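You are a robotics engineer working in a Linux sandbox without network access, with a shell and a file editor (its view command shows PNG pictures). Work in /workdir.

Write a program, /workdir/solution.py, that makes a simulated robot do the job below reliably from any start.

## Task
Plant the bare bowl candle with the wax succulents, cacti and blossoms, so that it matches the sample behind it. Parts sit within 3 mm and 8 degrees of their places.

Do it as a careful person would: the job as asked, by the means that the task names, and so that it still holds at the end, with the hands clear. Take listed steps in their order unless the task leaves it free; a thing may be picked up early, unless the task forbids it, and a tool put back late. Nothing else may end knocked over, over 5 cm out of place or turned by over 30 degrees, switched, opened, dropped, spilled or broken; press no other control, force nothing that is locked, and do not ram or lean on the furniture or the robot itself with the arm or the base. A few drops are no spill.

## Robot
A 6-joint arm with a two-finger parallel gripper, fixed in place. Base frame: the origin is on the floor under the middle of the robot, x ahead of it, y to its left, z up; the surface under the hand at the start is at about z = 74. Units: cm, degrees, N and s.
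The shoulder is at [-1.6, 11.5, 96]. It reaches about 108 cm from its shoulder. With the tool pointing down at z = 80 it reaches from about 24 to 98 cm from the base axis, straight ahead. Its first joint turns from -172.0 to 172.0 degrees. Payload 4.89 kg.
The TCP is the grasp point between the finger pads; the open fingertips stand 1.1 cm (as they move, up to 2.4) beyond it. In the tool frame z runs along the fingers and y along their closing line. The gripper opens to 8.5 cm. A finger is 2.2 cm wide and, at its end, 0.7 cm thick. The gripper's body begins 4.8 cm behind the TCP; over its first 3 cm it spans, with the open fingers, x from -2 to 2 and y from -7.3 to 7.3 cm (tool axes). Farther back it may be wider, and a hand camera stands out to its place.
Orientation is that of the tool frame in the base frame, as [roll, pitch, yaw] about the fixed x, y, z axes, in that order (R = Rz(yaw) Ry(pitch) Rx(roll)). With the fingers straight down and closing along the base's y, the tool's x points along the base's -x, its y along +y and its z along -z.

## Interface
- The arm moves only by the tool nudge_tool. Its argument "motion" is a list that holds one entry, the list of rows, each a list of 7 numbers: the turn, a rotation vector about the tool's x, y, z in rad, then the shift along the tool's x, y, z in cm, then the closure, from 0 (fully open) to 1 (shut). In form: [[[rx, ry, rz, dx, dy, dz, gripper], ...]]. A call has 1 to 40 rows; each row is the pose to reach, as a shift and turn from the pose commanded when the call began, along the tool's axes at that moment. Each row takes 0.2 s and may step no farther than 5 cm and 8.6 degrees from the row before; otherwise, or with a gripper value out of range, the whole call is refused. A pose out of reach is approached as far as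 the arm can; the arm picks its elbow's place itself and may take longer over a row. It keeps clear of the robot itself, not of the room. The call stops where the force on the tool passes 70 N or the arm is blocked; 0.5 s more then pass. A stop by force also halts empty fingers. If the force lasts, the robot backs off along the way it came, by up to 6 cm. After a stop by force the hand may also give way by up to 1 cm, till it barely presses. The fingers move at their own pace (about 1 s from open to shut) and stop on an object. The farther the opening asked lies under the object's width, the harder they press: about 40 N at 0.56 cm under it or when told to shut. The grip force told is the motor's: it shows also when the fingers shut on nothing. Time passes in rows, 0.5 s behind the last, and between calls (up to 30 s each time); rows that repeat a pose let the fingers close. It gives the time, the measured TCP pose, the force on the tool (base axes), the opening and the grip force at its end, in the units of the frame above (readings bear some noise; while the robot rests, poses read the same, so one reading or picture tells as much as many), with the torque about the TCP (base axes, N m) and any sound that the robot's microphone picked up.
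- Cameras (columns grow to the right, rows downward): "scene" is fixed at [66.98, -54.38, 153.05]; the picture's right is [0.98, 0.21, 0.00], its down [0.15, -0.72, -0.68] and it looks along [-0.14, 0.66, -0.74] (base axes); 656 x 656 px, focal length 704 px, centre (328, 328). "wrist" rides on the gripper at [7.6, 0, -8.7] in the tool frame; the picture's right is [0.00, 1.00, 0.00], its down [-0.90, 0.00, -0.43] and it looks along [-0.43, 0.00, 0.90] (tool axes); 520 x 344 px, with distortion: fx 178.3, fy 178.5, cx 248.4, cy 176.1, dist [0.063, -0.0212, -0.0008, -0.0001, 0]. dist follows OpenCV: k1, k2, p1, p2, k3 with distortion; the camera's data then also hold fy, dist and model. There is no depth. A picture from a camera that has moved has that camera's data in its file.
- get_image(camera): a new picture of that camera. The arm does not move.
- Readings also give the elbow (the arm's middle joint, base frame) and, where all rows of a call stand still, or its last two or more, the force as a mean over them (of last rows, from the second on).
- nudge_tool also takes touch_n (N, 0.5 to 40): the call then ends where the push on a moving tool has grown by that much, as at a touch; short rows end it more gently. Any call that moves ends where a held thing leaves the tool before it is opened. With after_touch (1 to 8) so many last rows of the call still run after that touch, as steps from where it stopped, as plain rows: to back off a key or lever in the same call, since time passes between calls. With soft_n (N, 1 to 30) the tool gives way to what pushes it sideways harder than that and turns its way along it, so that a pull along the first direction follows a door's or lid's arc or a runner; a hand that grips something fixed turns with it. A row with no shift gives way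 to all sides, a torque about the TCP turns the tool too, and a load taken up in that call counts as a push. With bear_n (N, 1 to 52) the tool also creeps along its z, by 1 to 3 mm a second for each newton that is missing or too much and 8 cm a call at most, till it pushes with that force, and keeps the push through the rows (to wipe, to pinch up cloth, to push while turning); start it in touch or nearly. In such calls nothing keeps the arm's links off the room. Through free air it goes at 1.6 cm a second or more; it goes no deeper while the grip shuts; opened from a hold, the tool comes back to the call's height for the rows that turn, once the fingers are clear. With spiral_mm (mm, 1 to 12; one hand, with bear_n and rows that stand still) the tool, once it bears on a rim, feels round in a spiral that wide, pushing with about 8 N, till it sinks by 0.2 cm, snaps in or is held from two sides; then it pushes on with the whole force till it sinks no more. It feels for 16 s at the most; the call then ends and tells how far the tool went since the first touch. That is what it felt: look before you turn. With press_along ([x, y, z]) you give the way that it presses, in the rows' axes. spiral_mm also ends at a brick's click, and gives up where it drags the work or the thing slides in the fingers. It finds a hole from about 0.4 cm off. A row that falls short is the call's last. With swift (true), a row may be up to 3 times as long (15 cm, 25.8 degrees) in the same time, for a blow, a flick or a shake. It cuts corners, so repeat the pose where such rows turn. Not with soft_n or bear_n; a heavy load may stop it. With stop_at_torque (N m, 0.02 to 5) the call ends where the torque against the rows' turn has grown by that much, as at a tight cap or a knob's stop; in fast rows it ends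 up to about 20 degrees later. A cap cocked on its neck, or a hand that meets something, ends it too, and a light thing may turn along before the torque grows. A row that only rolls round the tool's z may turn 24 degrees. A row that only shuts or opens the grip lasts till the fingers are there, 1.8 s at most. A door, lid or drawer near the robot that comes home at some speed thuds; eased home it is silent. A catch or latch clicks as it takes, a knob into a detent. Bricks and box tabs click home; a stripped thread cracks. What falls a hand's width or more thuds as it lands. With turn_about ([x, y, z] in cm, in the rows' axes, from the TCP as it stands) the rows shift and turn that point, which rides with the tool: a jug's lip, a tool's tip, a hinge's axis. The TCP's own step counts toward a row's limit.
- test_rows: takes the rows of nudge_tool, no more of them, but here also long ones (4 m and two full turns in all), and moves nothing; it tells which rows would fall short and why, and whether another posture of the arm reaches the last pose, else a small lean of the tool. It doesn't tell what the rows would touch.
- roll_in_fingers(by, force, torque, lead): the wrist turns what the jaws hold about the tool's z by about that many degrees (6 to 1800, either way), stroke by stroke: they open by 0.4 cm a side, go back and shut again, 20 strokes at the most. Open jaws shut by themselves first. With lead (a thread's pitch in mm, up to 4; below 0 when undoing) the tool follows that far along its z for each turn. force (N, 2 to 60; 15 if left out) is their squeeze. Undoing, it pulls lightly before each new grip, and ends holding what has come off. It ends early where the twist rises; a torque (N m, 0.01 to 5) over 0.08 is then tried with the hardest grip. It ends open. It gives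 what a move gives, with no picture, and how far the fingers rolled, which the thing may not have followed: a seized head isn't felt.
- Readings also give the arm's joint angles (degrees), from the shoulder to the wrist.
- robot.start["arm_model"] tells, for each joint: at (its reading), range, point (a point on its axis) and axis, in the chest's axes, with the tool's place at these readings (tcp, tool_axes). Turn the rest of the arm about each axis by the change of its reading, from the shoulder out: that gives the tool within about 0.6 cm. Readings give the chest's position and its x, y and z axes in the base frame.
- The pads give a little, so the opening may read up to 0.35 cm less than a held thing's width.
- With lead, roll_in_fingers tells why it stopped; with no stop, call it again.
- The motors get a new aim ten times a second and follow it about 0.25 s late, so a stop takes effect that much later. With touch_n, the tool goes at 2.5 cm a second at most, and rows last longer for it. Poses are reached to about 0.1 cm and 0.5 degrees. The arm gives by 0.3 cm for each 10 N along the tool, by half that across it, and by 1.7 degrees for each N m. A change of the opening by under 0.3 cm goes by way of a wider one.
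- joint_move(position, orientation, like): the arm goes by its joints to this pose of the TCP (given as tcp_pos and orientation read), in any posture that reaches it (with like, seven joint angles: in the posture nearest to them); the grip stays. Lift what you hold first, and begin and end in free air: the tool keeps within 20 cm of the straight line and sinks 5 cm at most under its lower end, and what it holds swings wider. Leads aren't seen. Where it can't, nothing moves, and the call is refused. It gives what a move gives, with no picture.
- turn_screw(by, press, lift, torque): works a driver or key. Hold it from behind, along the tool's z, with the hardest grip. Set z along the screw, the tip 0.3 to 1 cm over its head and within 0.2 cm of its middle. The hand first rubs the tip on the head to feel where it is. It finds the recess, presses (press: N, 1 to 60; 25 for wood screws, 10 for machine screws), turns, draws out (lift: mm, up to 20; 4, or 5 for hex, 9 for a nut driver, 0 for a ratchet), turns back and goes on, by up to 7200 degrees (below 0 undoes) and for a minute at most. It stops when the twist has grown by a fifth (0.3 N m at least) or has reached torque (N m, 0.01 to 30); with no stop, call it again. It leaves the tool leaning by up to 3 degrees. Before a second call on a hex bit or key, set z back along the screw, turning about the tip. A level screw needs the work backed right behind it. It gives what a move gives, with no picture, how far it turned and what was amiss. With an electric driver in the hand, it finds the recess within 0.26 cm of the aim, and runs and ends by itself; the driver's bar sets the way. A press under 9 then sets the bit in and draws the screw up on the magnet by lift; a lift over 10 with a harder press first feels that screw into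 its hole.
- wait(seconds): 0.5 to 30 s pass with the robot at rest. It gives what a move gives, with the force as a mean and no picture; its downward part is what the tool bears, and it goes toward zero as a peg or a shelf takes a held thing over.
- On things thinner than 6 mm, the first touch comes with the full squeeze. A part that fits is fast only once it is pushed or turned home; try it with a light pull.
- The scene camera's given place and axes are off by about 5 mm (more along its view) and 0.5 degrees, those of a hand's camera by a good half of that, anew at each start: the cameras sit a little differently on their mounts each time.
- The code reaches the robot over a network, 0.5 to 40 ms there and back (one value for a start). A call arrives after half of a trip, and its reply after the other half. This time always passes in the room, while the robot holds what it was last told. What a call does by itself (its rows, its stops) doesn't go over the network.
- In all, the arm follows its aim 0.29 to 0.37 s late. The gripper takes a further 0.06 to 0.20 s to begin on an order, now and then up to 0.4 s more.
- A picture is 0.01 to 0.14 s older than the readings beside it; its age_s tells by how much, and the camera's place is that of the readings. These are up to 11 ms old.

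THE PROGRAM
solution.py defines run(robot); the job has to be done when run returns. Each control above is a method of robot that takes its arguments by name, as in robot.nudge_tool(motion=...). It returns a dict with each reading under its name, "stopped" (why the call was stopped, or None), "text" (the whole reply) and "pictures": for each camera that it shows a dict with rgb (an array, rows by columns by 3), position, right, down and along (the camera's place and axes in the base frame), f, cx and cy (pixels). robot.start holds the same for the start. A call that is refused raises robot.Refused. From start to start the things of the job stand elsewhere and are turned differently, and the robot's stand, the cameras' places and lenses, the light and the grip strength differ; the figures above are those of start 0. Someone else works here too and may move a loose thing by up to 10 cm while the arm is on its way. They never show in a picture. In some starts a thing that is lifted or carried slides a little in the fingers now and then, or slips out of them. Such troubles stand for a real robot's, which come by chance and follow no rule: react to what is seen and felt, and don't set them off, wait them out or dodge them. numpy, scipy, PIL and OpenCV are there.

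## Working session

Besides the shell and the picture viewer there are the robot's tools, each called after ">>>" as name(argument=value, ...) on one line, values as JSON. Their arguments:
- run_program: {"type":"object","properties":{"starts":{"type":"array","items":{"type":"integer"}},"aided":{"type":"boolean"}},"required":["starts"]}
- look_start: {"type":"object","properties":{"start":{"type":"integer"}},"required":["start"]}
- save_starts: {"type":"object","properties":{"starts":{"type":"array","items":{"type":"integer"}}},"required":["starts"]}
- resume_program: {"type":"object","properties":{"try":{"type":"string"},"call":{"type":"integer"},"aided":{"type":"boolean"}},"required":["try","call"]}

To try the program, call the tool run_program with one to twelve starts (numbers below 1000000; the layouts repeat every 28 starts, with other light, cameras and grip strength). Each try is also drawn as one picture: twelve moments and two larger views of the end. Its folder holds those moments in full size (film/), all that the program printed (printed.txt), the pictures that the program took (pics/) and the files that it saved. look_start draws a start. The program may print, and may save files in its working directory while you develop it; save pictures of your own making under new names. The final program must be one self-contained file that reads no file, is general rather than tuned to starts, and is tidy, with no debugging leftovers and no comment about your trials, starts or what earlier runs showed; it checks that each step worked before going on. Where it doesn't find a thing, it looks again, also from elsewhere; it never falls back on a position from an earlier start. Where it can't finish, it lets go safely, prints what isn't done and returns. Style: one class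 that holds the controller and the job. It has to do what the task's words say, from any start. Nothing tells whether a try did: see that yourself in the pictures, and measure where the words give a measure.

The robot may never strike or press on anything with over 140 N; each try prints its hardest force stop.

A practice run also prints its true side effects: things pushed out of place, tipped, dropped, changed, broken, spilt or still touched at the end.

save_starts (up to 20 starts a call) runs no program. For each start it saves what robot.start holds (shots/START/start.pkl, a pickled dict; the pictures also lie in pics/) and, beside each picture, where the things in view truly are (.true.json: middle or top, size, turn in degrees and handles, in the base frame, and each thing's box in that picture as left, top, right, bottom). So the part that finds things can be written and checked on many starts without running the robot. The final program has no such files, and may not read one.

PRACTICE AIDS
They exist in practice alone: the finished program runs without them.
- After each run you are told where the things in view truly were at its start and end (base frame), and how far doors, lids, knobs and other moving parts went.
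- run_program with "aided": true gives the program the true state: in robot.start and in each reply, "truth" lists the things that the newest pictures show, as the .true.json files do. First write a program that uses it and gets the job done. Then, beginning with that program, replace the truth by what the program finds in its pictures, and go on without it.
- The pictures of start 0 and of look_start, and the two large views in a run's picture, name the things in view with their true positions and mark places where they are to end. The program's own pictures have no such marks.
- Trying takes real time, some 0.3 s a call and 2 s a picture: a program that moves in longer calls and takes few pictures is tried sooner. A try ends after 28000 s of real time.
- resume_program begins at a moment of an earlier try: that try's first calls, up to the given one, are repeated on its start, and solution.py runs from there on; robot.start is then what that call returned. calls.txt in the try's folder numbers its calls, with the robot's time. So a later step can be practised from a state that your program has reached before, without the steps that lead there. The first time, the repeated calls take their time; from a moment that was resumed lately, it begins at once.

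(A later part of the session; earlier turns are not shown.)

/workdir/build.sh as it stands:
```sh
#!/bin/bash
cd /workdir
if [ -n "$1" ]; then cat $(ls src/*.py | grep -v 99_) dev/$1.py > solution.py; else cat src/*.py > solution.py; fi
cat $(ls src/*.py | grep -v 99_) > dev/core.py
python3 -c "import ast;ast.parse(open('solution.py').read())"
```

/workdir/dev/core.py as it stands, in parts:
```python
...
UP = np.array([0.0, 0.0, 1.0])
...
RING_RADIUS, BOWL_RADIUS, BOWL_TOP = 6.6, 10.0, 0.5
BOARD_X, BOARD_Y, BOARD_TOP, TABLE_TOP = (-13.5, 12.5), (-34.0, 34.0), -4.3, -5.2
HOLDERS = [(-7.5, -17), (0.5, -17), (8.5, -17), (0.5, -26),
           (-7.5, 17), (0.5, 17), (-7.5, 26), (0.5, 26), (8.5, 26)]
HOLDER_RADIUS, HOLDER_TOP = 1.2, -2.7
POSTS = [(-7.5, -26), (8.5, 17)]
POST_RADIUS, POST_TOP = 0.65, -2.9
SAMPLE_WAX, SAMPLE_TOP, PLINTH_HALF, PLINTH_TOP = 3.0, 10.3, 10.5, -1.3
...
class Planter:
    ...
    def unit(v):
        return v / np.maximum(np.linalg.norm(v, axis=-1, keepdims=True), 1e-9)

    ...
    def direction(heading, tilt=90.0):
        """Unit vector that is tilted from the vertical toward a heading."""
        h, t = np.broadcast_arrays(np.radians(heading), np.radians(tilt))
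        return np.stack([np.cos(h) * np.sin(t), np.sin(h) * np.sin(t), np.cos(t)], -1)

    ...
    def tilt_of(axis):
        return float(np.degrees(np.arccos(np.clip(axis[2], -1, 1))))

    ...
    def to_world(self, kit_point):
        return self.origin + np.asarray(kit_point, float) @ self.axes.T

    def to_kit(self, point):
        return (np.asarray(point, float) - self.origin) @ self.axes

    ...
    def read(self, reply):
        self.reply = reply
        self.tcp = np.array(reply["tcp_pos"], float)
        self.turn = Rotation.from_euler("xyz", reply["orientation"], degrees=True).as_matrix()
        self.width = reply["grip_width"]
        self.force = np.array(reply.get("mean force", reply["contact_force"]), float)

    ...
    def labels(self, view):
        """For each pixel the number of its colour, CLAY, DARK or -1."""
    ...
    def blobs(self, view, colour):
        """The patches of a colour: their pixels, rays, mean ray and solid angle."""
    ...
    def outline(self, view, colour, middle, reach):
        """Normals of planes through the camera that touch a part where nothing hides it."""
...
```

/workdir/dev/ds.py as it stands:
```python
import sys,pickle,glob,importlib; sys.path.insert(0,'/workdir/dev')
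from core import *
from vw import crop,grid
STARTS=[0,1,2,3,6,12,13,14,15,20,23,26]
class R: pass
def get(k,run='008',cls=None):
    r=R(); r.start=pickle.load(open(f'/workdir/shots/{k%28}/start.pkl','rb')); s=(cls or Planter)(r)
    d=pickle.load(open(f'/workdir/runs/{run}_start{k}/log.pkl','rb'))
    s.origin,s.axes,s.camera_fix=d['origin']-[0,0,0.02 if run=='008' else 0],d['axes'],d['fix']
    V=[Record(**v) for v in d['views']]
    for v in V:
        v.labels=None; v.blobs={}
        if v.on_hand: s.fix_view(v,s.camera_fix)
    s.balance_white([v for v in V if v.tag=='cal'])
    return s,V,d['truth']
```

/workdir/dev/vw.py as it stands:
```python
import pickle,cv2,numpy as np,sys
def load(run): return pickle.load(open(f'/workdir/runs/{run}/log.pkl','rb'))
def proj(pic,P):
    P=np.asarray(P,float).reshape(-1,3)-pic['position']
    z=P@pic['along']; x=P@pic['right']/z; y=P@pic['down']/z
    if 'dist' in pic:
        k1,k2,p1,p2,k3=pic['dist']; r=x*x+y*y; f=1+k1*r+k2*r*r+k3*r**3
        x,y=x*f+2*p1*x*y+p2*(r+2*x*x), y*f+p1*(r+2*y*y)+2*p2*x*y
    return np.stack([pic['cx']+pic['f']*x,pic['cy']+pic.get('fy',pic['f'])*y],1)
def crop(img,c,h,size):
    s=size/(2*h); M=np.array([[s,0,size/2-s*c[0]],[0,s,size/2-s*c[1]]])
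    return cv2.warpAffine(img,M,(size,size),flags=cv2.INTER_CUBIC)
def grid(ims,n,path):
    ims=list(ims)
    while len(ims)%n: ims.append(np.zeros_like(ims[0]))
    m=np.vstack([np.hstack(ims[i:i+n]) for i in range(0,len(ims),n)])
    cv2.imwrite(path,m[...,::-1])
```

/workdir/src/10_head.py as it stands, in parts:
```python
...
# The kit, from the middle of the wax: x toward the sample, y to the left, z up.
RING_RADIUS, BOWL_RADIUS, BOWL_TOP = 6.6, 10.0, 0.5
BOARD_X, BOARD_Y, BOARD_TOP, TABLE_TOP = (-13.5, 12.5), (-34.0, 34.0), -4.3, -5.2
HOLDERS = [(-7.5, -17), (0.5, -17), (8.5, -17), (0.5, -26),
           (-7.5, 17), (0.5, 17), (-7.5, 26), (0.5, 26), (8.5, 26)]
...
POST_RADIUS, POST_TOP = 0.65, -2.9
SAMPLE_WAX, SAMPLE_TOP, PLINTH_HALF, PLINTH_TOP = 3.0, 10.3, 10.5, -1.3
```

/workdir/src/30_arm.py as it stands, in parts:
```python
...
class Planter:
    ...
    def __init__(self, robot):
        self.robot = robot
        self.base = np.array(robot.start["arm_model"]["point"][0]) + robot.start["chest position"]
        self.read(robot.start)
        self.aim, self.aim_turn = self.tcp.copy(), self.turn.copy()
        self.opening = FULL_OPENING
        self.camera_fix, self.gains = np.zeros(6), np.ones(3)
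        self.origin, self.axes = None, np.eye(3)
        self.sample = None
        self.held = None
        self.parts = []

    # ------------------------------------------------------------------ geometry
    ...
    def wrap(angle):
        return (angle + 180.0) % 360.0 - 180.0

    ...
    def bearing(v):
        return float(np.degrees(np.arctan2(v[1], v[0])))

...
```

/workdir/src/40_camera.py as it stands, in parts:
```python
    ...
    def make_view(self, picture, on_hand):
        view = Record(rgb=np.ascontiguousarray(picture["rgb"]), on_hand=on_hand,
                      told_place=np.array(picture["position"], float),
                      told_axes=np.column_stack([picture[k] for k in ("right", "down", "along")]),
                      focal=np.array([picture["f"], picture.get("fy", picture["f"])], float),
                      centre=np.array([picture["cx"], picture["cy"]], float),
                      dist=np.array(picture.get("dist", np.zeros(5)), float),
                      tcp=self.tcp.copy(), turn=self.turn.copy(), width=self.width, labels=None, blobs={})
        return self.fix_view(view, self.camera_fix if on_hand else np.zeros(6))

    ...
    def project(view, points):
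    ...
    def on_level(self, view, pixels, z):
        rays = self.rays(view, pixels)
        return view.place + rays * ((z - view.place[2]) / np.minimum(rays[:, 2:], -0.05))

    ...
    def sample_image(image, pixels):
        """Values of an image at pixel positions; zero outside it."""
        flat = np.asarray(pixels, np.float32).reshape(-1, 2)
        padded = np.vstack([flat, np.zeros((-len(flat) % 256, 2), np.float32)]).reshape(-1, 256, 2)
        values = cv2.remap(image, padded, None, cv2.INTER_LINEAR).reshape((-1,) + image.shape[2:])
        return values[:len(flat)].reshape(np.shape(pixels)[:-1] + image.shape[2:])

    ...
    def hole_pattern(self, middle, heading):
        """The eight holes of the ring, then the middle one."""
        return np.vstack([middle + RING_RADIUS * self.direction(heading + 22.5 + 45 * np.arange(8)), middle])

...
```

```bash
cd /workdir && cat > src/20_parts.py <<'E'


# Colours of the wax: lowest and highest hue, least saturation.
COLOURS = {"red": (-12, 6, 0.42), "orange": (18, 35, 0.55), "yellow": (39, 64, 0.42),
           "green": (92, 150, 0.33), "teal": (160, 192, 0.37), "blue": (198, 230, 0.35),
           "purple": (248, 295, 0.26), "pink": (-48, -12, 0.27)}
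CLAY, DARK = len(COLOURS), len(COLOURS) + 1
WAX_COLOUR = np.array([1.0, 0.96, 0.86])

# The kinds of part.  Heights count along the axis from the base, where the stem begins.
# profile: (radius, height) of the body; waist: where it is gripped; top: where its wick begins.
STEM, STEM_RADIUS, WICK = 1.2, 0.25, 1.75
SUCCULENT = Record(name="succulent", width=3.56, waist=0.95, top=2.3, stem=STEM, wick=0.0, reach=3.0,
                   profile=np.array([(1.1, 0.0), (1.8, 0.58), (1.8, 1.33), (0.76, 2.3)]))
BALL = Record(name="ball cactus", width=3.67, waist=1.3, top=3.0, stem=STEM, wick=WICK, reach=3.1,
              profile=np.array([(1.4, 0.0), (1.85, 0.9), (1.85, 1.55), (1.45, 2.55), (0.7, 3.0)]))
COLUMN = Record(name="column cactus", width=2.93, waist=3.1, top=6.2, stem=STEM, wick=WICK, reach=4.7,
                profile=np.array([(1.3, 0.0), (1.5, 0.8), (1.5, 5.2), (0.7, 6.2)]))
BLOSSOM = Record(name="blossom", width=2.56, waist=0.3, top=0.9, stem=0.0, wick=0.0, reach=2.0,
                 profile=np.array([(0.6, 0.0), (1.3, 0.15), (1.3, 0.4), (0.5, 0.9)]))

# How far each part's coloured outline reaches from its base, every 15 degrees from down to up.
BALL_OUTLINE = [-0.05, 0.15, 0.48, 0.86, 1.1, 1.43, 1.77, 2.11, 2.41, 2.7, 2.97, 3.06, 3.08]
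BLOSSOM_OUTLINE = [0.0, 0.3, 0.6, 0.85, 1.08, 1.22, 1.33, 1.38, 1.34, 1.21, 1.04, 0.9, 0.85]
PARTS = [
    ("red", SUCCULENT, [-0.1, 0.1, 0.33, 0.58, 0.95, 1.5, 1.94, 2.25, 2.38, 2.34, 2.41, 2.42, 2.42]),
    ("yellow", SUCCULENT, [0.05, 0.29, 0.52, 0.89, 1.37, 1.65, 1.88, 2.04, 1.97, 1.97, 2.06, 2.1, 2.15]),
    ("green", SUCCULENT, [0.0, 0.26, 0.46, 0.61, 1.0, 1.53, 1.89, 2.1, 2.22, 2.21, 2.19, 2.26, 2.3]),
    ("teal", SUCCULENT, [-0.05, 0.2, 0.46, 0.68, 1.08, 1.45, 1.78, 1.95, 1.96, 1.98, 2.14, 2.22, 2.22]),
    ("blue", SUCCULENT, [-0.05, 0.18, 0.39, 0.65, 1.07, 1.58, 1.95, 2.17, 2.27, 2.31, 2.29, 2.27, 2.27]),
    ("purple", SUCCULENT, [0.05, 0.27, 0.48, 0.78, 1.24, 1.65, 1.96, 2.17, 2.19, 2.14, 2.15, 2.2, 2.22]),
    ("orange", BALL, BALL_OUTLINE),
    ("pink", BALL, BALL_OUTLINE),
    ("green", COLUMN, [-0.15, 0.1, 0.41, 0.71, 0.89, 1.14, 1.46, 2.68, 3.85, 4.89, 5.7, 6.14, 6.22]),
    ("pink", BLOSSOM, BLOSSOM_OUTLINE),
    ("white", BLOSSOM, BLOSSOM_OUTLINE)]
E
cat > src/55_pose.py <<'E'

    # ------------------------------------------------------------------ poses of parts

    def floor(self, points):
        """The height of what the kit offers under points; a hole's bottom counts."""
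        kit = self.to_kit(points)
        x, y, radius = kit[..., 0], kit[..., 1], np.linalg.norm(kit[..., :2], axis=-1)
        z = np.where((x > BOARD_X[0]) & (x < BOARD_X[1]) & (y > BOARD_Y[0]) & (y < BOARD_Y[1]), BOARD_TOP, TABLE_TOP)
        z = np.where(radius < BOWL_RADIUS, 0.0, z)
        holes = self.hole_pattern(np.zeros(3), 0)[:, :2]
        for places, near, level in ((HOLDERS, 0.6, HOLDER_TOP - STEM), (POSTS, 0.9, POST_TOP), (holes, 0.6, -STEM)):
            z = np.where(np.linalg.norm(kit[..., None, :2] - places, axis=-1).min(-1) < near, level, z)
        return z + self.origin[2]

    @staticmethod
    def shape(kind):
        """The whole profile of a part, with its stem and wick."""
        return np.vstack([(STEM_RADIUS, -kind.stem), kind.profile, (0.1, kind.top + kind.wick)])

    def hover(self, kind, bases, axes):
        """How far parts in these poses would float above the floor."""
        shape = self.shape(kind)
        down = self.unit(axes * axes[:, 2:] - UP)
        points = bases[:, None] + shape[:, :1] * down[:, None] + shape[:, 1:] * axes[:, None]
        return (points[..., 2] - self.floor(points)).min(1)

    def pin_evidence(self, view, kind, bases, axes):
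        """How well a pale stem and wick show where these poses would put them."""
        if view.paleness is None:
            self.labels(view)
            chroma = view.tint / (view.tint.sum(2, keepdims=True) + 0.02)
            strangeness = np.linalg.norm(chroma - WAX_COLOUR / WAX_COLOUR.sum(), axis=2)
            view.paleness = (0.05 * np.log(view.tint.mean(2) + 0.05) - np.minimum(strangeness, 0.2)).astype(np.float32)
        pins = [(-h, 0.6, 1.0) for h in (0.6, 0.85, 1.1) if kind.stem]
        pins += [(kind.top + h, 0.4, 0.5) for h in (0.5, 1.0, 1.5) if kind.wick]
        evidence = np.zeros(len(axes))
        for height, flank, weight in pins:
            points = bases + height * axes
            sight = self.unit(view.place - points)
            hidden = np.arctan2(kind.profile[:, 0], np.abs(kind.profile[:, 1] - height)).max()
            seen = -np.sign(height) * (sight * axes).sum(1) < np.cos(hidden + 0.1)
            side = flank * self.unit(np.cross(sight, axes))
            pale = self.sample_image(view.paleness, self.project(view, np.array([points, points + side, points - side])))
            ridge = pale[0] - pale[1:].max(0)
            evidence += weight * seen * (np.tanh(ridge / 0.04) - 0.25)
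        return evidence

    def fit_pose(self, part, views, middle, axes=None):
        """Fit a part near a point to its outlines, its pins and the floor; None if too little shows."""
        kind = part.kind
        outlines = [(view, self.outline(view, part.colour, middle, kind.reach)) for view in views]
        outlines = [(view, normals) for view, normals in outlines if len(normals) >= 8]
        sights = np.array([self.unit(view.place - middle) for view, _ in outlines])
        if len(outlines) < 2 or (sights @ sights.T).min() > 0.97:
            return None
        normals = np.vstack([n for _, n in outlines])
        offsets = np.concatenate([n @ (view.place - middle) for view, n in outlines])
        design = np.c_[normals, np.ones(len(normals))]
        products = (design[:, :, None] * design[:, None]).reshape(-1, 16)

        def best_of(axes):
            slopes = np.degrees(np.arcsin(np.clip(axes @ normals.T, -1, 1)))
            wanted = offsets - np.interp(slopes, np.arange(-90, 91, 15), part.outline)
            weights = np.ones_like(wanted)
            for _ in range(5):
                x = np.linalg.solve((weights @ products).reshape(-1, 4, 4) + np.diag([1e-3, 1e-3, 1e-3, 5.0]),
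                                    ((weights * wanted) @ design)[..., None])[..., 0]
                misses = (x @ design.T - wanted) / 0.15
                weights = 1 / (1 + misses ** 2)
            bases = middle + x[:, :3]
            hover = self.hover(kind, bases, axes)
            misfit = np.log1p(misses ** 2).mean(1) + (x[:, 3] / 0.4) ** 2
            cost = 24 * len(outlines) * misfit + 5 * np.log1p((hover / np.where(hover > 0, 0.35, 0.25)) ** 2)
            cost -= 2 * sum(self.pin_evidence(view, kind, bases, axes) for view, _ in outlines)
            cost -= 3 * (axes[:, 2] > 0.9999)
            i = cost.argmin()
            return Record(base=bases[i], axis=axes[i], misfit=misfit[i], hover=hover[i], cost=cost[i])

        if axes is not None:
            return best_of(axes)
        count = np.arange(900)
        pose = best_of(self.direction(137.508 * count, np.degrees(np.arccos(1 - count / 449.5))))
        if pose.axis[2] < 0.9999:
            nudges = 0.025 * (np.indices((7, 7, 7)).reshape(3, -1).T - 3)
            pose = best_of(self.unit(pose.axis + nudges))
        return pose
E
sed -i 's/labels=None, blobs={})/labels=None, paleness=None, blobs={})/' src/40_camera.py; sed -i 's/v.blobs={}/v.blobs={}; v.paleness=None/' dev/ds.py; ./build.sh
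cat > dev/t_pose.py <<'E'
import sys,time; sys.path.insert(0,'/workdir/dev')
from ds import *
D,_=pickle.load(open('/tmp/D2.pkl','rb')); E=[]
for k in STARTS:
    s,V,T=get(k)
    for d in D:
        if d['k']!=k: continue
        col,kind,ol=[p for p in PARTS if p[0]==d['col'] and p[1].name.startswith(d['kind'])][0]
        part=Record(colour=col,kind=kind,outline=ol)
        vs=[v for v in V if v.tag==d['n']]; local=bool(vs)
        if not vs: vs=sorted([v for v in V if v.on_hand],key=lambda v:np.linalg.norm(v.place-d['c']))[:5]
        t0=time.time(); p=s.fit_pose(part,vs,d['c']+[.2,-.2,.2]); dt=time.time()-t0
        if p is None: print(k,d['n'],'none',local); continue
        at=s.direction(d['head'],d['tilt']); err=np.degrees(np.arccos(np.clip(p.axis@at,-1,1))); dc=p.base+p.axis*d['off']-d['c']
        E.append((d['kind'],local,d['tilt']>3,err,*dc,p.misfit,p.hover))
        if err>7 or np.abs(dc).max()>.25: print(k,d['n'][:16].ljust(16),local,'tilt',d['tilt'],round(s.tilt_of(p.axis)),'err',round(err),dc.round(2),'misfit %.2f hover %.2f'%(p.misfit,p.hover))
for key in sorted({e[:3] for e in E}):
    a=np.array([e[3:] for e in E if e[:3]==key]); print(key,len(a),'mean',a.mean(0).round(2),'sd',a.std(0).round(2))
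print(dt)
E
cp /tmp/D2.pkl dev/D2.pkl; sed -i 's#/tmp/D2.pkl#/workdir/dev/D2.pkl#' dev/t_pose.py; python3 dev/t_pose.py
```

```text
0 purple wax succu False tilt 0 7 err 7 [-0.07  0.04  0.02] misfit 0.32 hover -0.06
1 yellow wax succu False tilt 0 27 err 27 [ 0.2   0.17 -0.37] misfit 0.64 hover 0.08
6 yellow wax succu False tilt 0 164 err 164 [-0.01  0.05  0.37] misfit 0.16 hover 0.15
15 yellow wax succu False tilt 0 8 err 8 [-0.11  0.07  0.04] misfit 0.21 hover 0.04
15 red wax succulen False tilt 0 11 err 11 [-0.13  0.04 -0.03] misfit 0.48 hover -0.02
20 green wax succul True tilt 165 164 err 7 [-0.13  0.   -0.21] misfit 0.34 hover -0.21
20 yellow wax succu False tilt 0 0 err 0 [-0.05  0.08  0.35] misfit 0.59 hover 0.34
23 teal wax succule False tilt 0 8 err 8 [ 0.07 -0.03 -0.02] misfit 0.18 hover -0.05
('ball', False, False) 1 mean [ 0.   -0.03  0.09 -0.05  0.41 -0.03] sd [0. 0. 0. 0. 0. 0.]
('ball', True, False) 18 mean [ 0.   -0.01  0.03  0.01  0.16  0.01] sd [0.   0.03 0.04 0.04 0.05 0.03]
('ball', True, True) 3 mean [ 4.8  -0.05 -0.07 -0.05  0.22 -0.05] sd [2.31 0.04 0.05 0.04 0.02 0.06]
('blossom', False, False) 11 mean [ 0.    0.01  0.05  0.01  0.09 -0.04] sd [0.   0.03 0.05 0.04 0.03 0.02]
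('blossom', True, False) 1 mean [ 0.   -0.03  0.05 -0.04  0.13 -0.07] sd [0. 0. 0. 0. 0. 0.]
('column', True, False) 6 mean [ 0.   -0.04  0.02  0.02  0.17  0.02] sd [0.   0.02 0.05 0.03 0.05 0.01]
('column', True, True) 6 mean [ 0.74 -0.   -0.01  0.01  0.14 -0.01] sd [0.29 0.02 0.02 0.03 0.04 0.05]
('succulent', False, False) 46 mean [ 4.91 -0.    0.03 -0.01  0.3   0.01] sd [24.2   0.06  0.05  0.11  0.15  0.08]
('succulent', True, False) 2 mean [ 0.    0.05  0.05 -0.08  0.21 -0.08] sd [0.   0.04 0.01 0.02 0.04 0.02]
('succulent', True, True) 24 mean [ 2.66 -0.    0.01 -0.08  0.23 -0.09] sd [1.77 0.06 0.06 0.07 0.12 0.07]
0.01172637939453125
```

```bash
cd /workdir && cat > /tmp/c.py <<'E'
import sys; sys.path.insert(0,'/workdir/dev')
from ds import *
PAL=np.array([[255,0,0],[255,140,0],[255,255,0],[0,200,0],[0,220,220],[0,80,255],[170,60,255],[255,120,200],[120,70,40],[0,0,0],[200,200,200]],np.uint8)
ims=[]
for k in (0,3,6,13,20,23):
    s,V,T=get(k)
    for n in ('white wax blossom','pink wax blossom'):
        c=np.array(T[n]['centre'])
        vs=[v for v in V if v.on_hand and 30<s.project(v,c)[0]<490 and 20<s.project(v,c)[1]<220]
        for v in sorted(vs,key=lambda v:np.linalg.norm(v.place-c))[:2]:
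            p=s.project(v,c); h=178*2.4/((c-v.place)@v.axes[:,2])
            ims+=[crop(v.rgb,p,h,130),crop(PAL[s.labels(v)],p,h,130)]
grid(ims,8,'/tmp/o.png')
E
python3 /tmp/c.py
```

```text
(no output)
```

View /tmp/o.png

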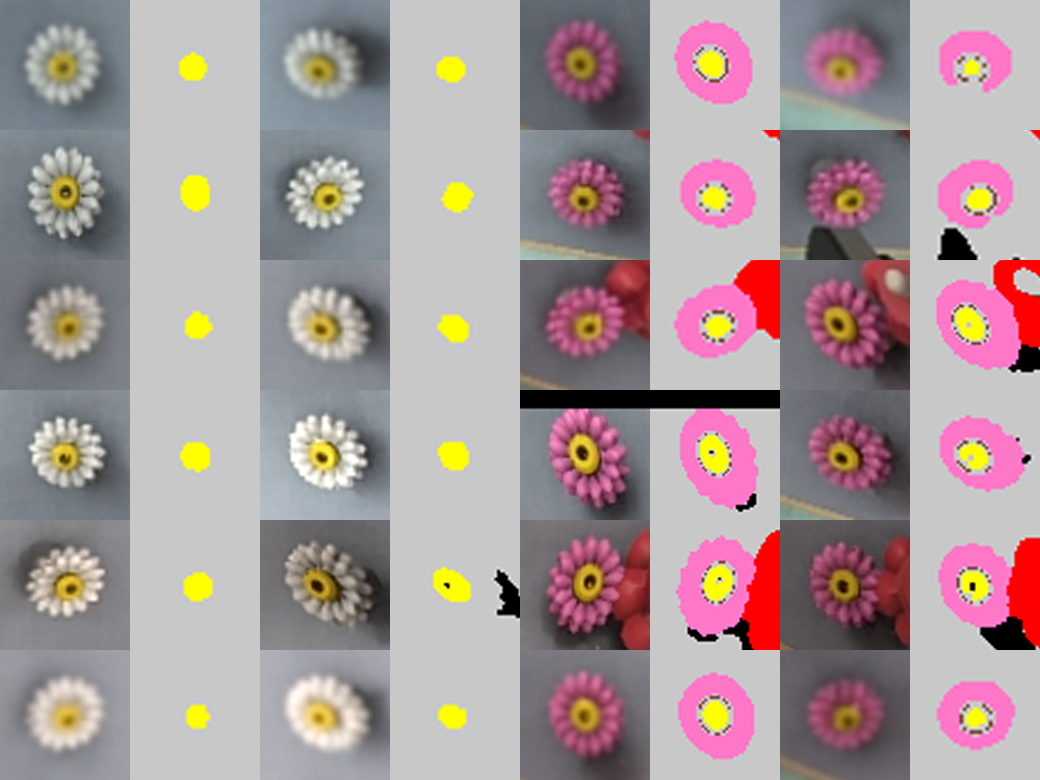

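```bash
cd /workdir && cat > /tmp/c.py <<'E'
import sys; sys.path.insert(0,'/workdir/dev')
from ds import *
# orthographic rectified views at given levels
def ortho(s,v,c,z,half,n=480):
    g=np.linspace(-half,half,n); X,Y=np.meshgrid(g,g)
    P=s.to_world(np.stack([c[0]-Y,c[1]-X,np.full_like(X,z)],-1)); im=s.sample_image(v.rgb,s.project(v,P)).copy()
    return im,lambda r:int(r/half*n/2)
s,V,T=get(3); sm=s.to_kit(T['sample bowl candle']['centre']); print(sm,T['sample bowl candle']['yaw'])
ims=[]
im,px=ortho(s,V[0],(0,0),0.5,12)
for r in (9.4,10): cv2.circle(im,(240,240),px(r),(0,0,255),1)
ims.append(im)
for v in [v for v in V if v.tag=='sample']:
    im,px=ortho(s,v,sm,-2.05,16); cv2.rectangle(im,(240-px(10.5),)*2,(240+px(10.5),)*2,(0,0,255),1); ims.append(im)
grid(ims,3,'/tmp/o.png')
sc=V[-1]
for k in (0,):
    s,V,T=get(k); print(s.to_kit(s.on_level(V[-1],[(228,130),(0,520),(622,180)],74)).round(1))
E
python3 /tmp/c.py
```

```text
[26.21091732 -1.24230353  2.48229072] -47.0
[[-42.7  63.   -5.2]
 [-43.5 -26.5  -5.2]
 [ 35.6  61.9  -5.2]]
```

View /tmp/o.png

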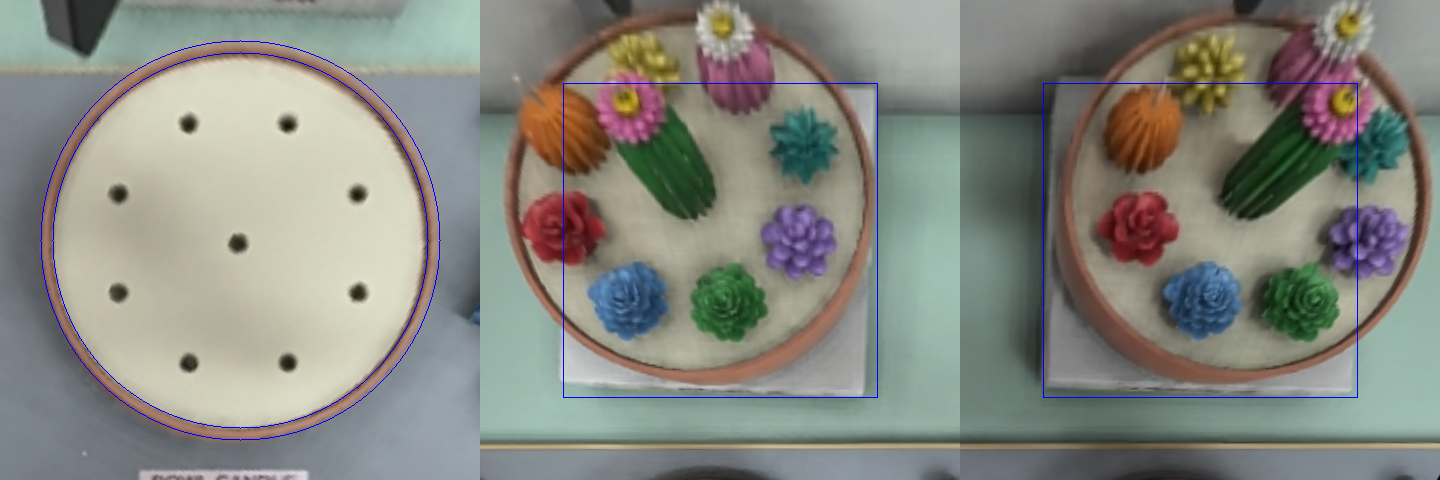

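```bash
cd /workdir && python3 - <<'E'
s=open('src/10_head.py').read()
s=s.replace("RING_RADIUS, BOWL_RADIUS, BOWL_TOP = 6.6, 10.0, 0.5","RING_RADIUS, WAX_RADIUS, BOWL_RADIUS, BOWL_TOP = 6.6, 9.4, 10.0, 0.5")
s=s.replace("SAMPLE_WAX, SAMPLE_TOP, PLINTH_HALF, PLINTH_TOP = 3.0, 10.3, 10.5, -1.3","SAMPLE_WAX, PLINTH_HALF, PLINTH_TOP = 2.25, 10.4, -2.0")
open('src/10_head.py','w').write(s)
s=open('src/20_parts.py').read()
s=s.replace("""BLOSSOM_OUTLINE = [0.0, 0.3, 0.6, 0.85, 1.08, 1.22, 1.33, 1.38, 1.34, 1.21, 1.04, 0.9, 0.85]
""","""BLOSSOM_OUTLINE = [0.0, 0.3, 0.6, 0.85, 1.08, 1.22, 1.33, 1.38, 1.34, 1.21, 1.04, 0.9, 0.85]
HUB_OUTLINE = [-0.5, -0.38, -0.22, -0.04, 0.15, 0.33, 0.5, 0.7, 0.86, 0.96, 1.0, 0.98, 0.9]
""")
open('src/20_parts.py','w').write(s)
E
cat > /tmp/c.py <<'E'
import sys; sys.path.insert(0,'/workdir/dev')
from ds import *
for n in ('white wax blossom','pink wax blossom'):
    C=[];H=[]
    for k in STARTS:
        s,V,T=get(k); c=np.array(T[n]['centre']); b=s.to_world([*POSTS[n[0]=='p'],POST_TOP])
        for v in V:
            if v.on_hand and np.linalg.norm(v.place-c)<28:
                o=s.outline(v,'yellow',b+[0,0,.7],1.1)
                if len(o)>10: C+=list(o[:,2]); H+=list(o@(v.place-b))
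    a=np.degrees(np.arcsin(C)); H=np.array(H)
    print(n,[(x,(abs(a-x)<5).sum(),np.median(H[abs(a-x)<5]).round(2),H[abs(a-x)<5].std().round(2)) for x in range(-45,46,15) if (abs(a-x)<5).any()])
E
./build.sh; python3 /tmp/c.py | sed 's/np.float64//g;s/np.int64//g'
```

```text
white wax blossom [(-45, (17), (-0.03), (0.04)), (-30, (43), (0.13), (0.06)), (-15, (169), (0.28), (0.08)), (0, (149), (0.48), (0.07)), (15, (134), (0.62), (0.06)), (30, (57), (0.76), (0.04)), (45, (21), (0.81), (0.05))]
pink wax blossom []
```

```bash
cd /workdir && python3 - <<'E'
s=open('src/20_parts.py').read()
i=s.index("# How far each part's")
s=s[:i]+'''# The parts: colour, kind, and how far the coloured outline reaches from the base, every 15 degrees
# from down to up.  The white blossom is followed by its yellow hub.
BALL_OUTLINE = [-0.05, 0.15, 0.48, 0.86, 1.1, 1.43, 1.77, 2.11, 2.41, 2.7, 2.97, 3.06, 3.08]
PARTS = [
    ("red", SUCCULENT, [-0.1, 0.1, 0.33, 0.58, 0.95, 1.5, 1.94, 2.25, 2.38, 2.34, 2.41, 2.42, 2.42]),
    ("yellow", SUCCULENT, [0.05, 0.29, 0.52, 0.89, 1.37, 1.65, 1.88, 2.04, 1.97, 1.97, 2.06, 2.1, 2.15]),
    ("green", SUCCULENT, [0.0, 0.26, 0.46, 0.61, 1.0, 1.53, 1.89, 2.1, 2.22, 2.21, 2.19, 2.26, 2.3]),
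    ("teal", SUCCULENT, [-0.05, 0.2, 0.46, 0.68, 1.08, 1.45, 1.78, 1.95, 1.96, 1.98, 2.14, 2.22, 2.22]),
    ("blue", SUCCULENT, [-0.05, 0.18, 0.39, 0.65, 1.07, 1.58, 1.95, 2.17, 2.27, 2.31, 2.29, 2.27, 2.27]),
    ("purple", SUCCULENT, [0.05, 0.27, 0.48, 0.78, 1.24, 1.65, 1.96, 2.17, 2.19, 2.14, 2.15, 2.2, 2.22]),
    ("orange", BALL, BALL_OUTLINE),
    ("pink", BALL, BALL_OUTLINE),
    ("green", COLUMN, [-0.15, 0.1, 0.41, 0.71, 0.89, 1.14, 1.46, 2.68, 3.85, 4.89, 5.7, 6.14, 6.22]),
    ("pink", BLOSSOM, [0.0, 0.3, 0.6, 0.85, 1.08, 1.22, 1.33, 1.38, 1.34, 1.21, 1.04, 0.9, 0.85]),
    ("white", BLOSSOM, [-0.5, -0.38, -0.22, -0.04, 0.13, 0.29, 0.48, 0.63, 0.76, 0.83, 0.87, 0.86, 0.8])]
'''
s=s.replace(", reach=3.0,",",").replace(", reach=3.1,",",").replace(", reach=4.7,",",").replace(", reach=2.0,",",")
open('src/20_parts.py','w').write(s)
s=open('src/30_arm.py').read()
s=s.replace("        self.parts = []\n","""        self.parts = [Record(name=f"{colour} {kind.name}", kind=kind, outline=outline,
                             colour="yellow" if colour == "white" else colour,
                             reach=0.55 + 1.2 * np.hypot(outline[6], 0.4 * kind.top),
                             base=None, axis=UP, hole=None, carrier=None, done=False, moves=0)
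                      for colour, kind, outline in PARTS]
""")
open('src/30_arm.py','w').write(s)
s=open('src/55_pose.py').read()
s=s.replace("""        outlines = [(view, self.outline(view, part.colour, middle, kind.reach)) for view in views]
        outlines = [(view, normals) for view, normals in outlines if len(normals) >= 8]
""","""        views = sorted(views, key=lambda view: np.linalg.norm(view.place - middle))
        outlines = [(view, self.outline(view, part.colour, middle, part.reach)) for view in views]
        outlines = [(view, normals) for view, normals in outlines if len(normals) >= 8][:5]
""").replace("cost -= 3 * (axes","cost -= 5 * (axes")
s=s.replace("""        if axes is not None:
            return best_of(axes)
""","""        if upright or part.outline[6] < 1:
            return best_of(UP[None])
""").replace("middle, axes=None):","middle, upright=False):")
s+='''
    @staticmethod
    def middle_of(part):
        return part.base + part.axis * part.kind.top / 2

    def sightings(self, part, views):
        """Points where patches of the part's colour and size meet in two views or more, best first."""
        seen = [(view, blob) for view in views for blob in self.blobs(view, part.colour)]
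        if len(seen) < 2:
            return []
        places, rays = np.array([view.place for view, _ in seen]), np.array([blob.ray for _, blob in seen])
        sizes = np.sqrt([blob.extent / np.pi for _, blob in seen])
        across = np.eye(3) - rays[:, :, None] * rays[:, None]
        i, j = np.nonzero(np.triu((rays @ rays.T < 0.985) & np.any(places[:, None] != places, axis=2)))
        pulls = across @ places[..., None]
        points = np.linalg.solve(across[i] + across[j], pulls[i] + pulls[j])[..., 0]
        offsets = points[:, None] - places
        misses = np.linalg.norm(np.cross(offsets, rays), axis=2)
        radii = (offsets * rays).sum(2) * sizes
        agree = (misses < 0.4 * part.reach) & (radii > 0.5 * part.outline[6]) & (radii < 0.75 * part.reach)
        votes = (agree * (1 - misses / part.reach)).sum(1) * (agree.sum(1) >= 2)
        found = []
        for k in np.argsort(-votes)[:np.count_nonzero(votes)]:
            if TABLE_TOP - 0.5 < self.to_kit(points[k])[2] < 9 and not self.in_sample(points[k]) \\
                    and all(np.linalg.norm(points[k] - other) > 2.5 for other in found):
                found.append(points[k])
        return found[:5]

    def in_sample(self, point):
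        return np.hypot(*(point - self.sample.middle)[:2]) < BOWL_RADIUS + 0.5 and point[2] > self.origin[2]

    def locate(self, part, views, points):
        """Take the pose that fits best near one of the points; False if none fits."""
        rivals = [self.middle_of(other) for other in self.parts
                  if other is not part and other.colour == part.colour and other.base is not None]
        best = None
        for point in points:
            pose = self.fit_pose(part, views, point)
            if pose:
                middle = pose.base + pose.axis * part.kind.top / 2
                if np.linalg.norm(middle - point) > 0.4:
                    pose = self.fit_pose(part, views, middle) or pose
                if pose.misfit < 0.95 and all(np.linalg.norm(middle - rival) > 1.8 for rival in rivals) \\
                        and (best is None or pose.misfit < best.misfit):
                    best = pose
        if best:
            part.base, part.axis = best.base, best.axis
        return best is not None

    # ------------------------------------------------------------------ the sample

    def share(self, views, points, labels):
        """How much of what the views show at points has one of the labels; the mean over the last axis."""
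        shown, hits = 1e-6, 0.0
        for view in views:
            pixels = self.project(view, points)
            shown = shown + self.sample_image((self.labels(view) != DARK).astype(np.float32), pixels).sum(-1)
            hits = hits + self.sample_image(np.isin(self.labels(view), labels).astype(np.float32), pixels).sum(-1)
        return hits / shown

    def read_sample(self, views):
        """Find the sample, which part stands in which hole, and which cactus carries which blossom."""
        number = list(COLOURS).index
        ring = self.direction(np.arange(0, 360, 60))
        places = np.mgrid[16:42:0.7, -26:26:0.7, SAMPLE_WAX:SAMPLE_WAX + 0.5].reshape(3, -1).T
        best = (0.0,)
        for twist in range(-20, 21, 4):
            holes = self.to_world(places[:, None] + self.hole_pattern(np.zeros(3), twist))
            cover = self.share(views, holes[:, :, None] + 1.1 * (ring + UP), range(CLAY)).mean(1)
            best = max(best, (cover.max(), twist, holes[cover.argmax()]), key=lambda found: found[0])
        if best[0] < 0.75:
            return False
        _, twist, holes = best
        stemmed = [part for part in self.parts if part.kind.stem]
        scores = np.array([self.share(views, holes[:, None] + 0.7 * ring + UP * p.kind.top * np.linspace(0.3, 0.8, 6)[:, None],
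                                      [number(p.colour)]) for p in stemmed])
        chosen = linear_sum_assignment(-scores)
        if scores[chosen].min() < 0.3:
            return False
        pattern, found = [], []
        for part, hole in zip(stemmed, chosen[1]):
            part.hole = hole
            pose = self.fit_pose(part, views, holes[hole] + UP * part.kind.top / 2, upright=True)
            pattern.append(hole)
            found.append(pose.base if pose and pose.misfit < 0.95 else holes[hole])
        fit = least_squares(lambda x: (self.hole_pattern(np.r_[x[:2], 0], x[2])[pattern] - found)[:, :2].ravel(),
                            np.r_[holes[8, :2], self.bearing(self.axes[:, 0]) + twist], loss="cauchy", f_scale=0.2)
        self.sample = Record(middle=np.r_[fit.x[:2], holes[8, 2]], heading=fit.x[2])
        holes = self.hole_pattern(self.sample.middle, self.sample.heading)
        cacti = [part for part in stemmed if part.kind.wick]
        tops = np.array([holes[cactus.hole] + UP * cactus.kind.top for cactus in cacti])[:, None]
        hubs = self.share(views, tops + 0.25 * ring + 0.75 * UP, [number("yellow")])
        blossoms = [part for part in self.parts if part.kind is BLOSSOM]
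        scores = np.array([(hubs + 0.1) * self.share(views, tops + 0.95 * ring + 0.45 * UP,
                                                     [-1 if b.colour == "yellow" else number(b.colour)])
                           for b in blossoms])
        chosen = linear_sum_assignment(-scores)
        for blossom, cactus in zip(blossoms, chosen[1]):
            blossom.carrier = cacti[cactus]
        return scores[chosen].min() > 0.1
'''
open('src/55_pose.py','w').write(s)
E
./build.sh; cat > dev/t_find.py <<'E'
import sys,time; sys.path.insert(0,'/workdir/dev')
from ds import *
def tname(p): w=p.name.split(' ',1); return w[0]+' wax '+w[1]
if __name__=='__main__':
  for k in STARTS:
    s,V,T=get(k); t0=time.time()
    ok=s.read_sample([v for v in V if v.tag=='sample']); t=T['sample bowl candle']
    print(k,ok,(s.sample.middle-t['centre'])[:2].round(2),round(s.wrap(s.sample.heading-t['yaw']-90),1),''.join(str(p.hole) for p in s.parts[:9]),[p.carrier.name[:6] for p in s.parts[9:]],round(time.time()-t0,1),end=' ')
    vs=[v for v in V if v.tag in('sample','cal','survey')]; t0=time.time()
    for p in s.parts:
        ok=s.locate(p,vs,s.sightings(p,vs)); t=T[tname(p)]
        if not ok: print('MISSING',p.name,end='; '); continue
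        e=np.linalg.norm(p.base+p.axis*(t['size'][2]/2-p.kind.stem)-t['centre'])
        if e>.3 or abs(s.tilt_of(p.axis)-t['tilt'])>10: print(p.name,e.round(2),t['tilt'],round(s.tilt_of(p.axis)),end='; ')
    print(round(time.time()-t0,1))
E
python3 dev/t_find.py
```

```text
0 False [-0.11  0.  ] 0.6 204635178 ['green ', 'pink b'] 0.4 yellow succulent 40.13 0 0; green succulent 29.86 0 0; 1.3
1 False [-0.03  0.09] 0.3 204635178 ['green ', 'pink b'] 0.4 orange ball cactus 7.0 112 0; 1.4
2 False [-0.03 -0.02] -0.2 204635178 ['green ', 'pink b'] 0.4 1.3
3 False [0.02 0.01] -0.4 204635178 ['green ', 'pink b'] 0.4 1.3
6 False [-0.03  0.03] -0.1 204635178 ['green ', 'pink b'] 0.4 pink ball cactus 8.29 90 0; 1.5
12 False [-0.11  0.06] -0.1 204635178 ['green ', 'pink b'] 0.4 1.3
13 False [-0.06  0.02] 0.4 204635178 ['green ', 'pink b'] 0.4 green succulent 28.84 50 0; 1.4
14 False [-0.   -0.01] -0.3 204635178 ['green ', 'pink b'] 0.4 1.3
15 False [-0.07 -0.  ] -0.1 204635178 ['green ', 'pink b'] 0.3 1.5
20 False [0.05 0.08] -0.1 204635178 ['green ', 'pink b'] 0.4 1.2
23 False [0.   0.01] -0.2 204635178 ['green ', 'pink b'] 0.4 1.0
26 False [-0.04  0.02] 0.4 204635178 ['green ', 'pink b'] 0.4 green succulent 24.03 0 0; 1.2
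```

```bash
cd /workdir && cat > /tmp/c.py <<'E'
import sys; sys.path.insert(0,'/workdir/dev')
from t_find import *
import core
old=core.linear_sum_assignment
def lsa(m):
    if m.shape==(2,3): print((-m).round(2).tolist())
    else: r=old(m); print((-m)[r].round(2),end=' ')
    return old(m)
core.linear_sum_assignment=lsa
for k in (0,3,13,23):
    s,V,T=get(k); s.read_sample([v for v in V if v.tag=='sample'])
for k,i in ((0,1),(0,2),(13,2)):
    s,V,T=get(k); s.read_sample([v for v in V if v.tag=='sample']);vs=[v for v in V if v.tag in('sample','cal','survey')]; p=s.parts[i]
    for pt in s.sightings(p,vs):
        f=s.fit_pose(p,vs,pt); print(k,p.name,s.to_kit(pt).round(1),f and np.round([f.misfit,f.hover,f.cost],2))
E
python3 /tmp/c.py
```

```text
[1.   1.   1.   0.85 1.   1.   0.53 0.83 0.92] [[0.009999999776482582, 0.03999999910593033, 0.029999999329447746], [0.029999999329447746, 0.07999999821186066, 0.05000000074505806]]
[1.   0.84 1.   1.   1.   1.   1.   1.   1.  ] [[0.0, 0.07999999821186066, 0.03999999910593033], [0.0, 0.07000000029802322, 0.009999999776482582]]
[1.   0.96 1.   1.   1.   1.   0.67 0.91 0.92] [[0.0, 0.05000000074505806, 0.029999999329447746], [0.019999999552965164, 0.07999999821186066, 0.029999999329447746]]
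[1.   0.93 1.   1.   1.   1.   0.92 0.73 0.89] [[0.0, 0.03999999910593033, 0.03999999910593033], [0.019999999552965164, 0.05999999865889549, 0.03999999910593033]]
[1.   1.   1.   0.85 1.   1.   0.53 0.83 0.92] [[0.009999999776482582, 0.03999999910593033, 0.029999999329447746], [0.029999999329447746, 0.07999999821186066, 0.05000000074505806]]
0 yellow succulent [-7.5 17.1 -2.1] [ 4.10e-01 -1.00e-02  4.45e+01]
0 yellow succulent [-6.9 18.4 -4.1] [ 0.23 -0.06 22.48]
0 yellow succulent [-8.6 15.3 -0.5] [4.600e-01 1.000e-02 5.048e+01]
0 yellow succulent [36.1  9.8  0. ] [ 0.23  7.1  43.1 ]
[1.   1.   1.   0.85 1.   1.   0.53 0.83 0.92] [[0.009999999776482582, 0.03999999910593033, 0.029999999329447746], [0.029999999329447746, 0.07999999821186066, 0.05000000074505806]]
0 green succulent [16.8 24.9 -1. ] [  1.57   2.81 209.58]
0 green succulent [  0.5 -17.   -1.6] [ 0.22  0.03 21.85]
0 green succulent [ -0.5 -15.8   0.6] [ 0.22  0.07 21.58]
0 green succulent [15.8 13.3  8.2] [ 0.83 12.44 77.22]
0 green succulent [14.   5.   7.9] [  1.24   7.57 147.02]
[1.   0.96 1.   1.   1.   1.   0.67 0.91 0.92] [[0.0, 0.05000000074505806, 0.029999999329447746], [0.019999999552965164, 0.07999999821186066, 0.029999999329447746]]
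13 green succulent [  1.8 -20.1  -2.6] [ 0.37 -0.09 47.27]
13 green succulent [ 0.9 30.  -1.6] [7.900e-01 3.000e-02 9.445e+01]
13 green succulent [27.5  3.8 -0.3] [  1.86   6.11 249.35]
13 green succulent [ 0.6 32.5 -2.5] [ 1.4700e+00 -7.0000e-02  1.7677e+02]
13 green succulent [14.3  2.1  7.7] [ 0.28  7.16 59.26]
```

```bash
cd /workdir && cat > /tmp/c.py <<'E'
import sys; sys.path.insert(0,'/workdir/dev')
from t_find import *
for k in (0,3,13,23):
    s,V,T=get(k); vs=[v for v in V if v.tag=='sample']; s.read_sample(vs)
    H=s.hole_pattern(s.sample.middle,s.sample.heading); o=[]
    for p in s.parts[:9]:
        f=s.fit_pose(p,vs,H[p.hole]+UP*p.kind.top/2,upright=True); o.append(f and round(s.to_kit(f.base)[2],2))
    for p,c in ((s.parts[9],s.parts[8]),(s.parts[10],s.parts[7])):
        f=s.fit_pose(p,vs,H[c.hole]+UP*(c.kind.top+1),upright=True); o.append(f and round(s.to_kit(f.base)[2],2))
    print(np.array(o))
E
python3 /tmp/c.py
```

```text
[3.21 3.21 3.15 3.19 3.13 3.1  3.5  3.05 2.96 9.55 6.19]
[np.float64(2.98) np.float64(3.13) np.float64(3.11) np.float64(3.12)
 np.float64(3.12) np.float64(3.09) np.float64(3.2) np.float64(3.14)
 np.float64(3.13) None np.float64(6.18)]
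[np.float64(3.07) np.float64(3.21) np.float64(3.07) np.float64(3.12)
 np.float64(3.15) np.float64(3.1) np.float64(3.32) np.float64(3.16)
 np.float64(3.07) None np.float64(6.19)]
[np.float64(3.01) np.float64(3.06) np.float64(3.04) np.float64(3.08)
 np.float64(3.06) np.float64(3.01) np.float64(3.26) np.float64(3.15)
 np.float64(3.24) None None]
```

```bash
cd /workdir && python3 - <<'E'
s=open('src/10_head.py').read()
s=s.replace("2.25, 10.4, -2.0","3.1, 10.2, -1.2").replace("HOLDERS = [","TABLE_X, TABLE_Y = (-44.0, 38.0), (-62.0, 62.0)\nHOLDERS = [")
open('src/10_head.py','w').write(s)
s=open('src/55_pose.py').read()
a=s.index("    def floor(");b=s.index("    @staticmethod\n    def shape")
s=s[:a]+'''    def floor(self, points, kind):
        """The height at which the kit would bear a part of this kind under the points."""
        kit = self.to_kit(points)[..., :2]
        on_board = np.all((kit > [BOARD_X[0], BOARD_Y[0]]) & (kit < [BOARD_X[1], BOARD_Y[1]]), axis=-1)
        z = np.where(np.linalg.norm(kit, axis=-1) < BOWL_RADIUS, 0.0, np.where(on_board, BOARD_TOP, TABLE_TOP))
        if kind.stem:
            seats = [(HOLDERS, HOLDER_TOP - STEM), (self.hole_pattern(np.zeros(3), 0)[:, :2], -STEM)]
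        else:
            seats = [(POSTS, POST_TOP)] + [([self.to_kit(p.base)[:2]], p.kind.top)
                                           for p in self.parts if p.done and p.kind.wick]
        for places, level in seats:
            z = np.where(np.linalg.norm(kit[..., None, :] - places, axis=-1).min(-1) < 0.65, level, z)
        return z + self.origin[2]

'''+s[b:]
s=s.replace("self.floor(points))","self.floor(points, kind))")
s=s.replace("""            return Record(base=bases[i], axis=axes[i], misfit=misfit[i], hover=hover[i], cost=cost[i])""",
"""            return Record(base=bases[i], axis=axes[i], misfit=misfit[i], hover=hover[i], planes=len(normals))""")
s=s.replace("""        found = []
        for k in np.argsort(-votes)[:np.count_nonzero(votes)]:
            if TABLE_TOP - 0.5 < self.to_kit(points[k])[2] < 9 and not self.in_sample(points[k]) \\
                    and all(np.linalg.norm(points[k] - other) > 2.5 for other in found):
                found.append(points[k])
        return found[:5]

    def in_sample(self, point):
        return np.hypot(*(point - self.sample.middle)[:2]) < BOWL_RADIUS + 0.5 and point[2] > self.origin[2]
""","""        kit, heights = self.to_kit(points), points[:, 2] - self.floor(points, part.kind)
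        votes *= (heights > -0.5) & (heights < 4.5 + part.kind.top / 2) \\
            & np.all((kit[:, :2] > [TABLE_X[0], TABLE_Y[0]]) & (kit[:, :2] < [TABLE_X[1], TABLE_Y[1]]), axis=1) \\
            & (np.linalg.norm((points - self.sample.middle)[:, :2], axis=1) > BOWL_RADIUS + 0.3)
        found = []
        for k in np.argsort(-votes)[:np.count_nonzero(votes)]:
            if all(np.linalg.norm(points[k] - other) > 2.5 for other in found):
                found.append(points[k])
        return found[:5]
""")
a=s.index("    def locate(");b=s.index("    # ------------------------------------------------------------------ the sample")
s=s[:a]+'''    def locate(self, part, views, points):
        """Take the pose that fits best near one of the points; False if none fits."""
        rivals = [self.solid(other.base, other.axis, other.kind.profile) for other in self.parts
                  if other.colour == part.colour and other.base is not None and other.reach > part.reach]
        poses = []
        for point in points:
            for _ in range(3):
                pose = self.fit_pose(part, views, point)
                if pose is None:
                    break
                point, before = pose.base + pose.axis * part.kind.top / 2, point
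                if np.linalg.norm(point - before) < 0.3:
                    break
            if pose and pose.misfit < 0.95 and -0.8 < pose.hover < 3 \\
                    and all(self.distance(rival, point) > 0 for rival in rivals):
                poses.append(pose)
        if poses:
            best = min(poses, key=lambda pose: pose.misfit + 0.15 * abs(pose.hover) + 8 / pose.planes)
            part.base, part.axis = best.base, best.axis
        return bool(poses)

'''+s[b:]
open('src/55_pose.py','w').write(s)
E
cat > src/60_room.py <<'E'

    # ------------------------------------------------------------------ what is in the way

    @staticmethod
    def solid(base, axis, profile):
        """A convex body of revolution, bounded by cones that touch its profile."""
        profile = np.asarray(profile, float)
        height = (profile[:, 1].min() + profile[:, 1].max()) / 2
        return Record(base=base, axis=axis, bounds=(profile @ CONES).max(0), middle=base + height * axis,
                      size=np.linalg.norm(profile - [0, height], axis=1).max())

    @staticmethod
    def distance(solid, points):
        offsets = points - solid.base
        heights = offsets @ solid.axis
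        radii = np.sqrt(np.maximum((offsets ** 2).sum(-1) - heights ** 2, 0))
        return (np.stack([radii, heights], -1) @ CONES - solid.bounds).max(-1)
E
cat >> src/20_parts.py <<'E'
CONES = np.array([np.cos(np.radians(np.arange(-90, 91, 15))), np.sin(np.radians(np.arange(-90, 91, 15)))])
E
sed -i 's/    for p in s.parts:/    for p in sorted(s.parts,key=lambda p:-p.reach):/' dev/t_find.py; ./build.sh; python3 dev/t_find.py
```

```text
0 True [-0.18 -0.09] -0.0 204635178 ['green ', 'pink b'] 0.4 1.1
1 True [-0.05  0.07] 0.0 204635178 ['green ', 'pink b'] 0.4 orange ball cactus 7.0 112 0; 1.0
2 True [-0.03 -0.02] -0.2 204635178 ['green ', 'pink b'] 0.3 1.1
3 True [0.02 0.01] -0.4 204635178 ['green ', 'pink b'] 0.4 1.1
6 True [-0.05  0.02] -0.4 204635178 ['green ', 'pink b'] 0.4 pink ball cactus 8.29 90 0; 1.5
12 True [-0.12  0.05] -0.3 204635178 ['green ', 'pink b'] 0.4 1.2
13 True [-0.06  0.02] 0.4 204635178 ['green ', 'pink b'] 0.4 1.3
14 True [-0.01 -0.01] -0.2 204635178 ['green ', 'pink b'] 0.4 1.1
15 True [-0.07 -0.  ] -0.1 204635178 ['green ', 'pink b'] 0.4 1.3
20 True [0.06 0.11] 0.2 204635178 ['green ', 'pink b'] 0.4 1.2
23 False [-0.  0.] -0.3 204635178 ['green ', 'pink b'] 0.4 0.8
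26 True [-0.04  0.02] 0.4 204635178 ['green ', 'pink b'] 0.4 1.1
```

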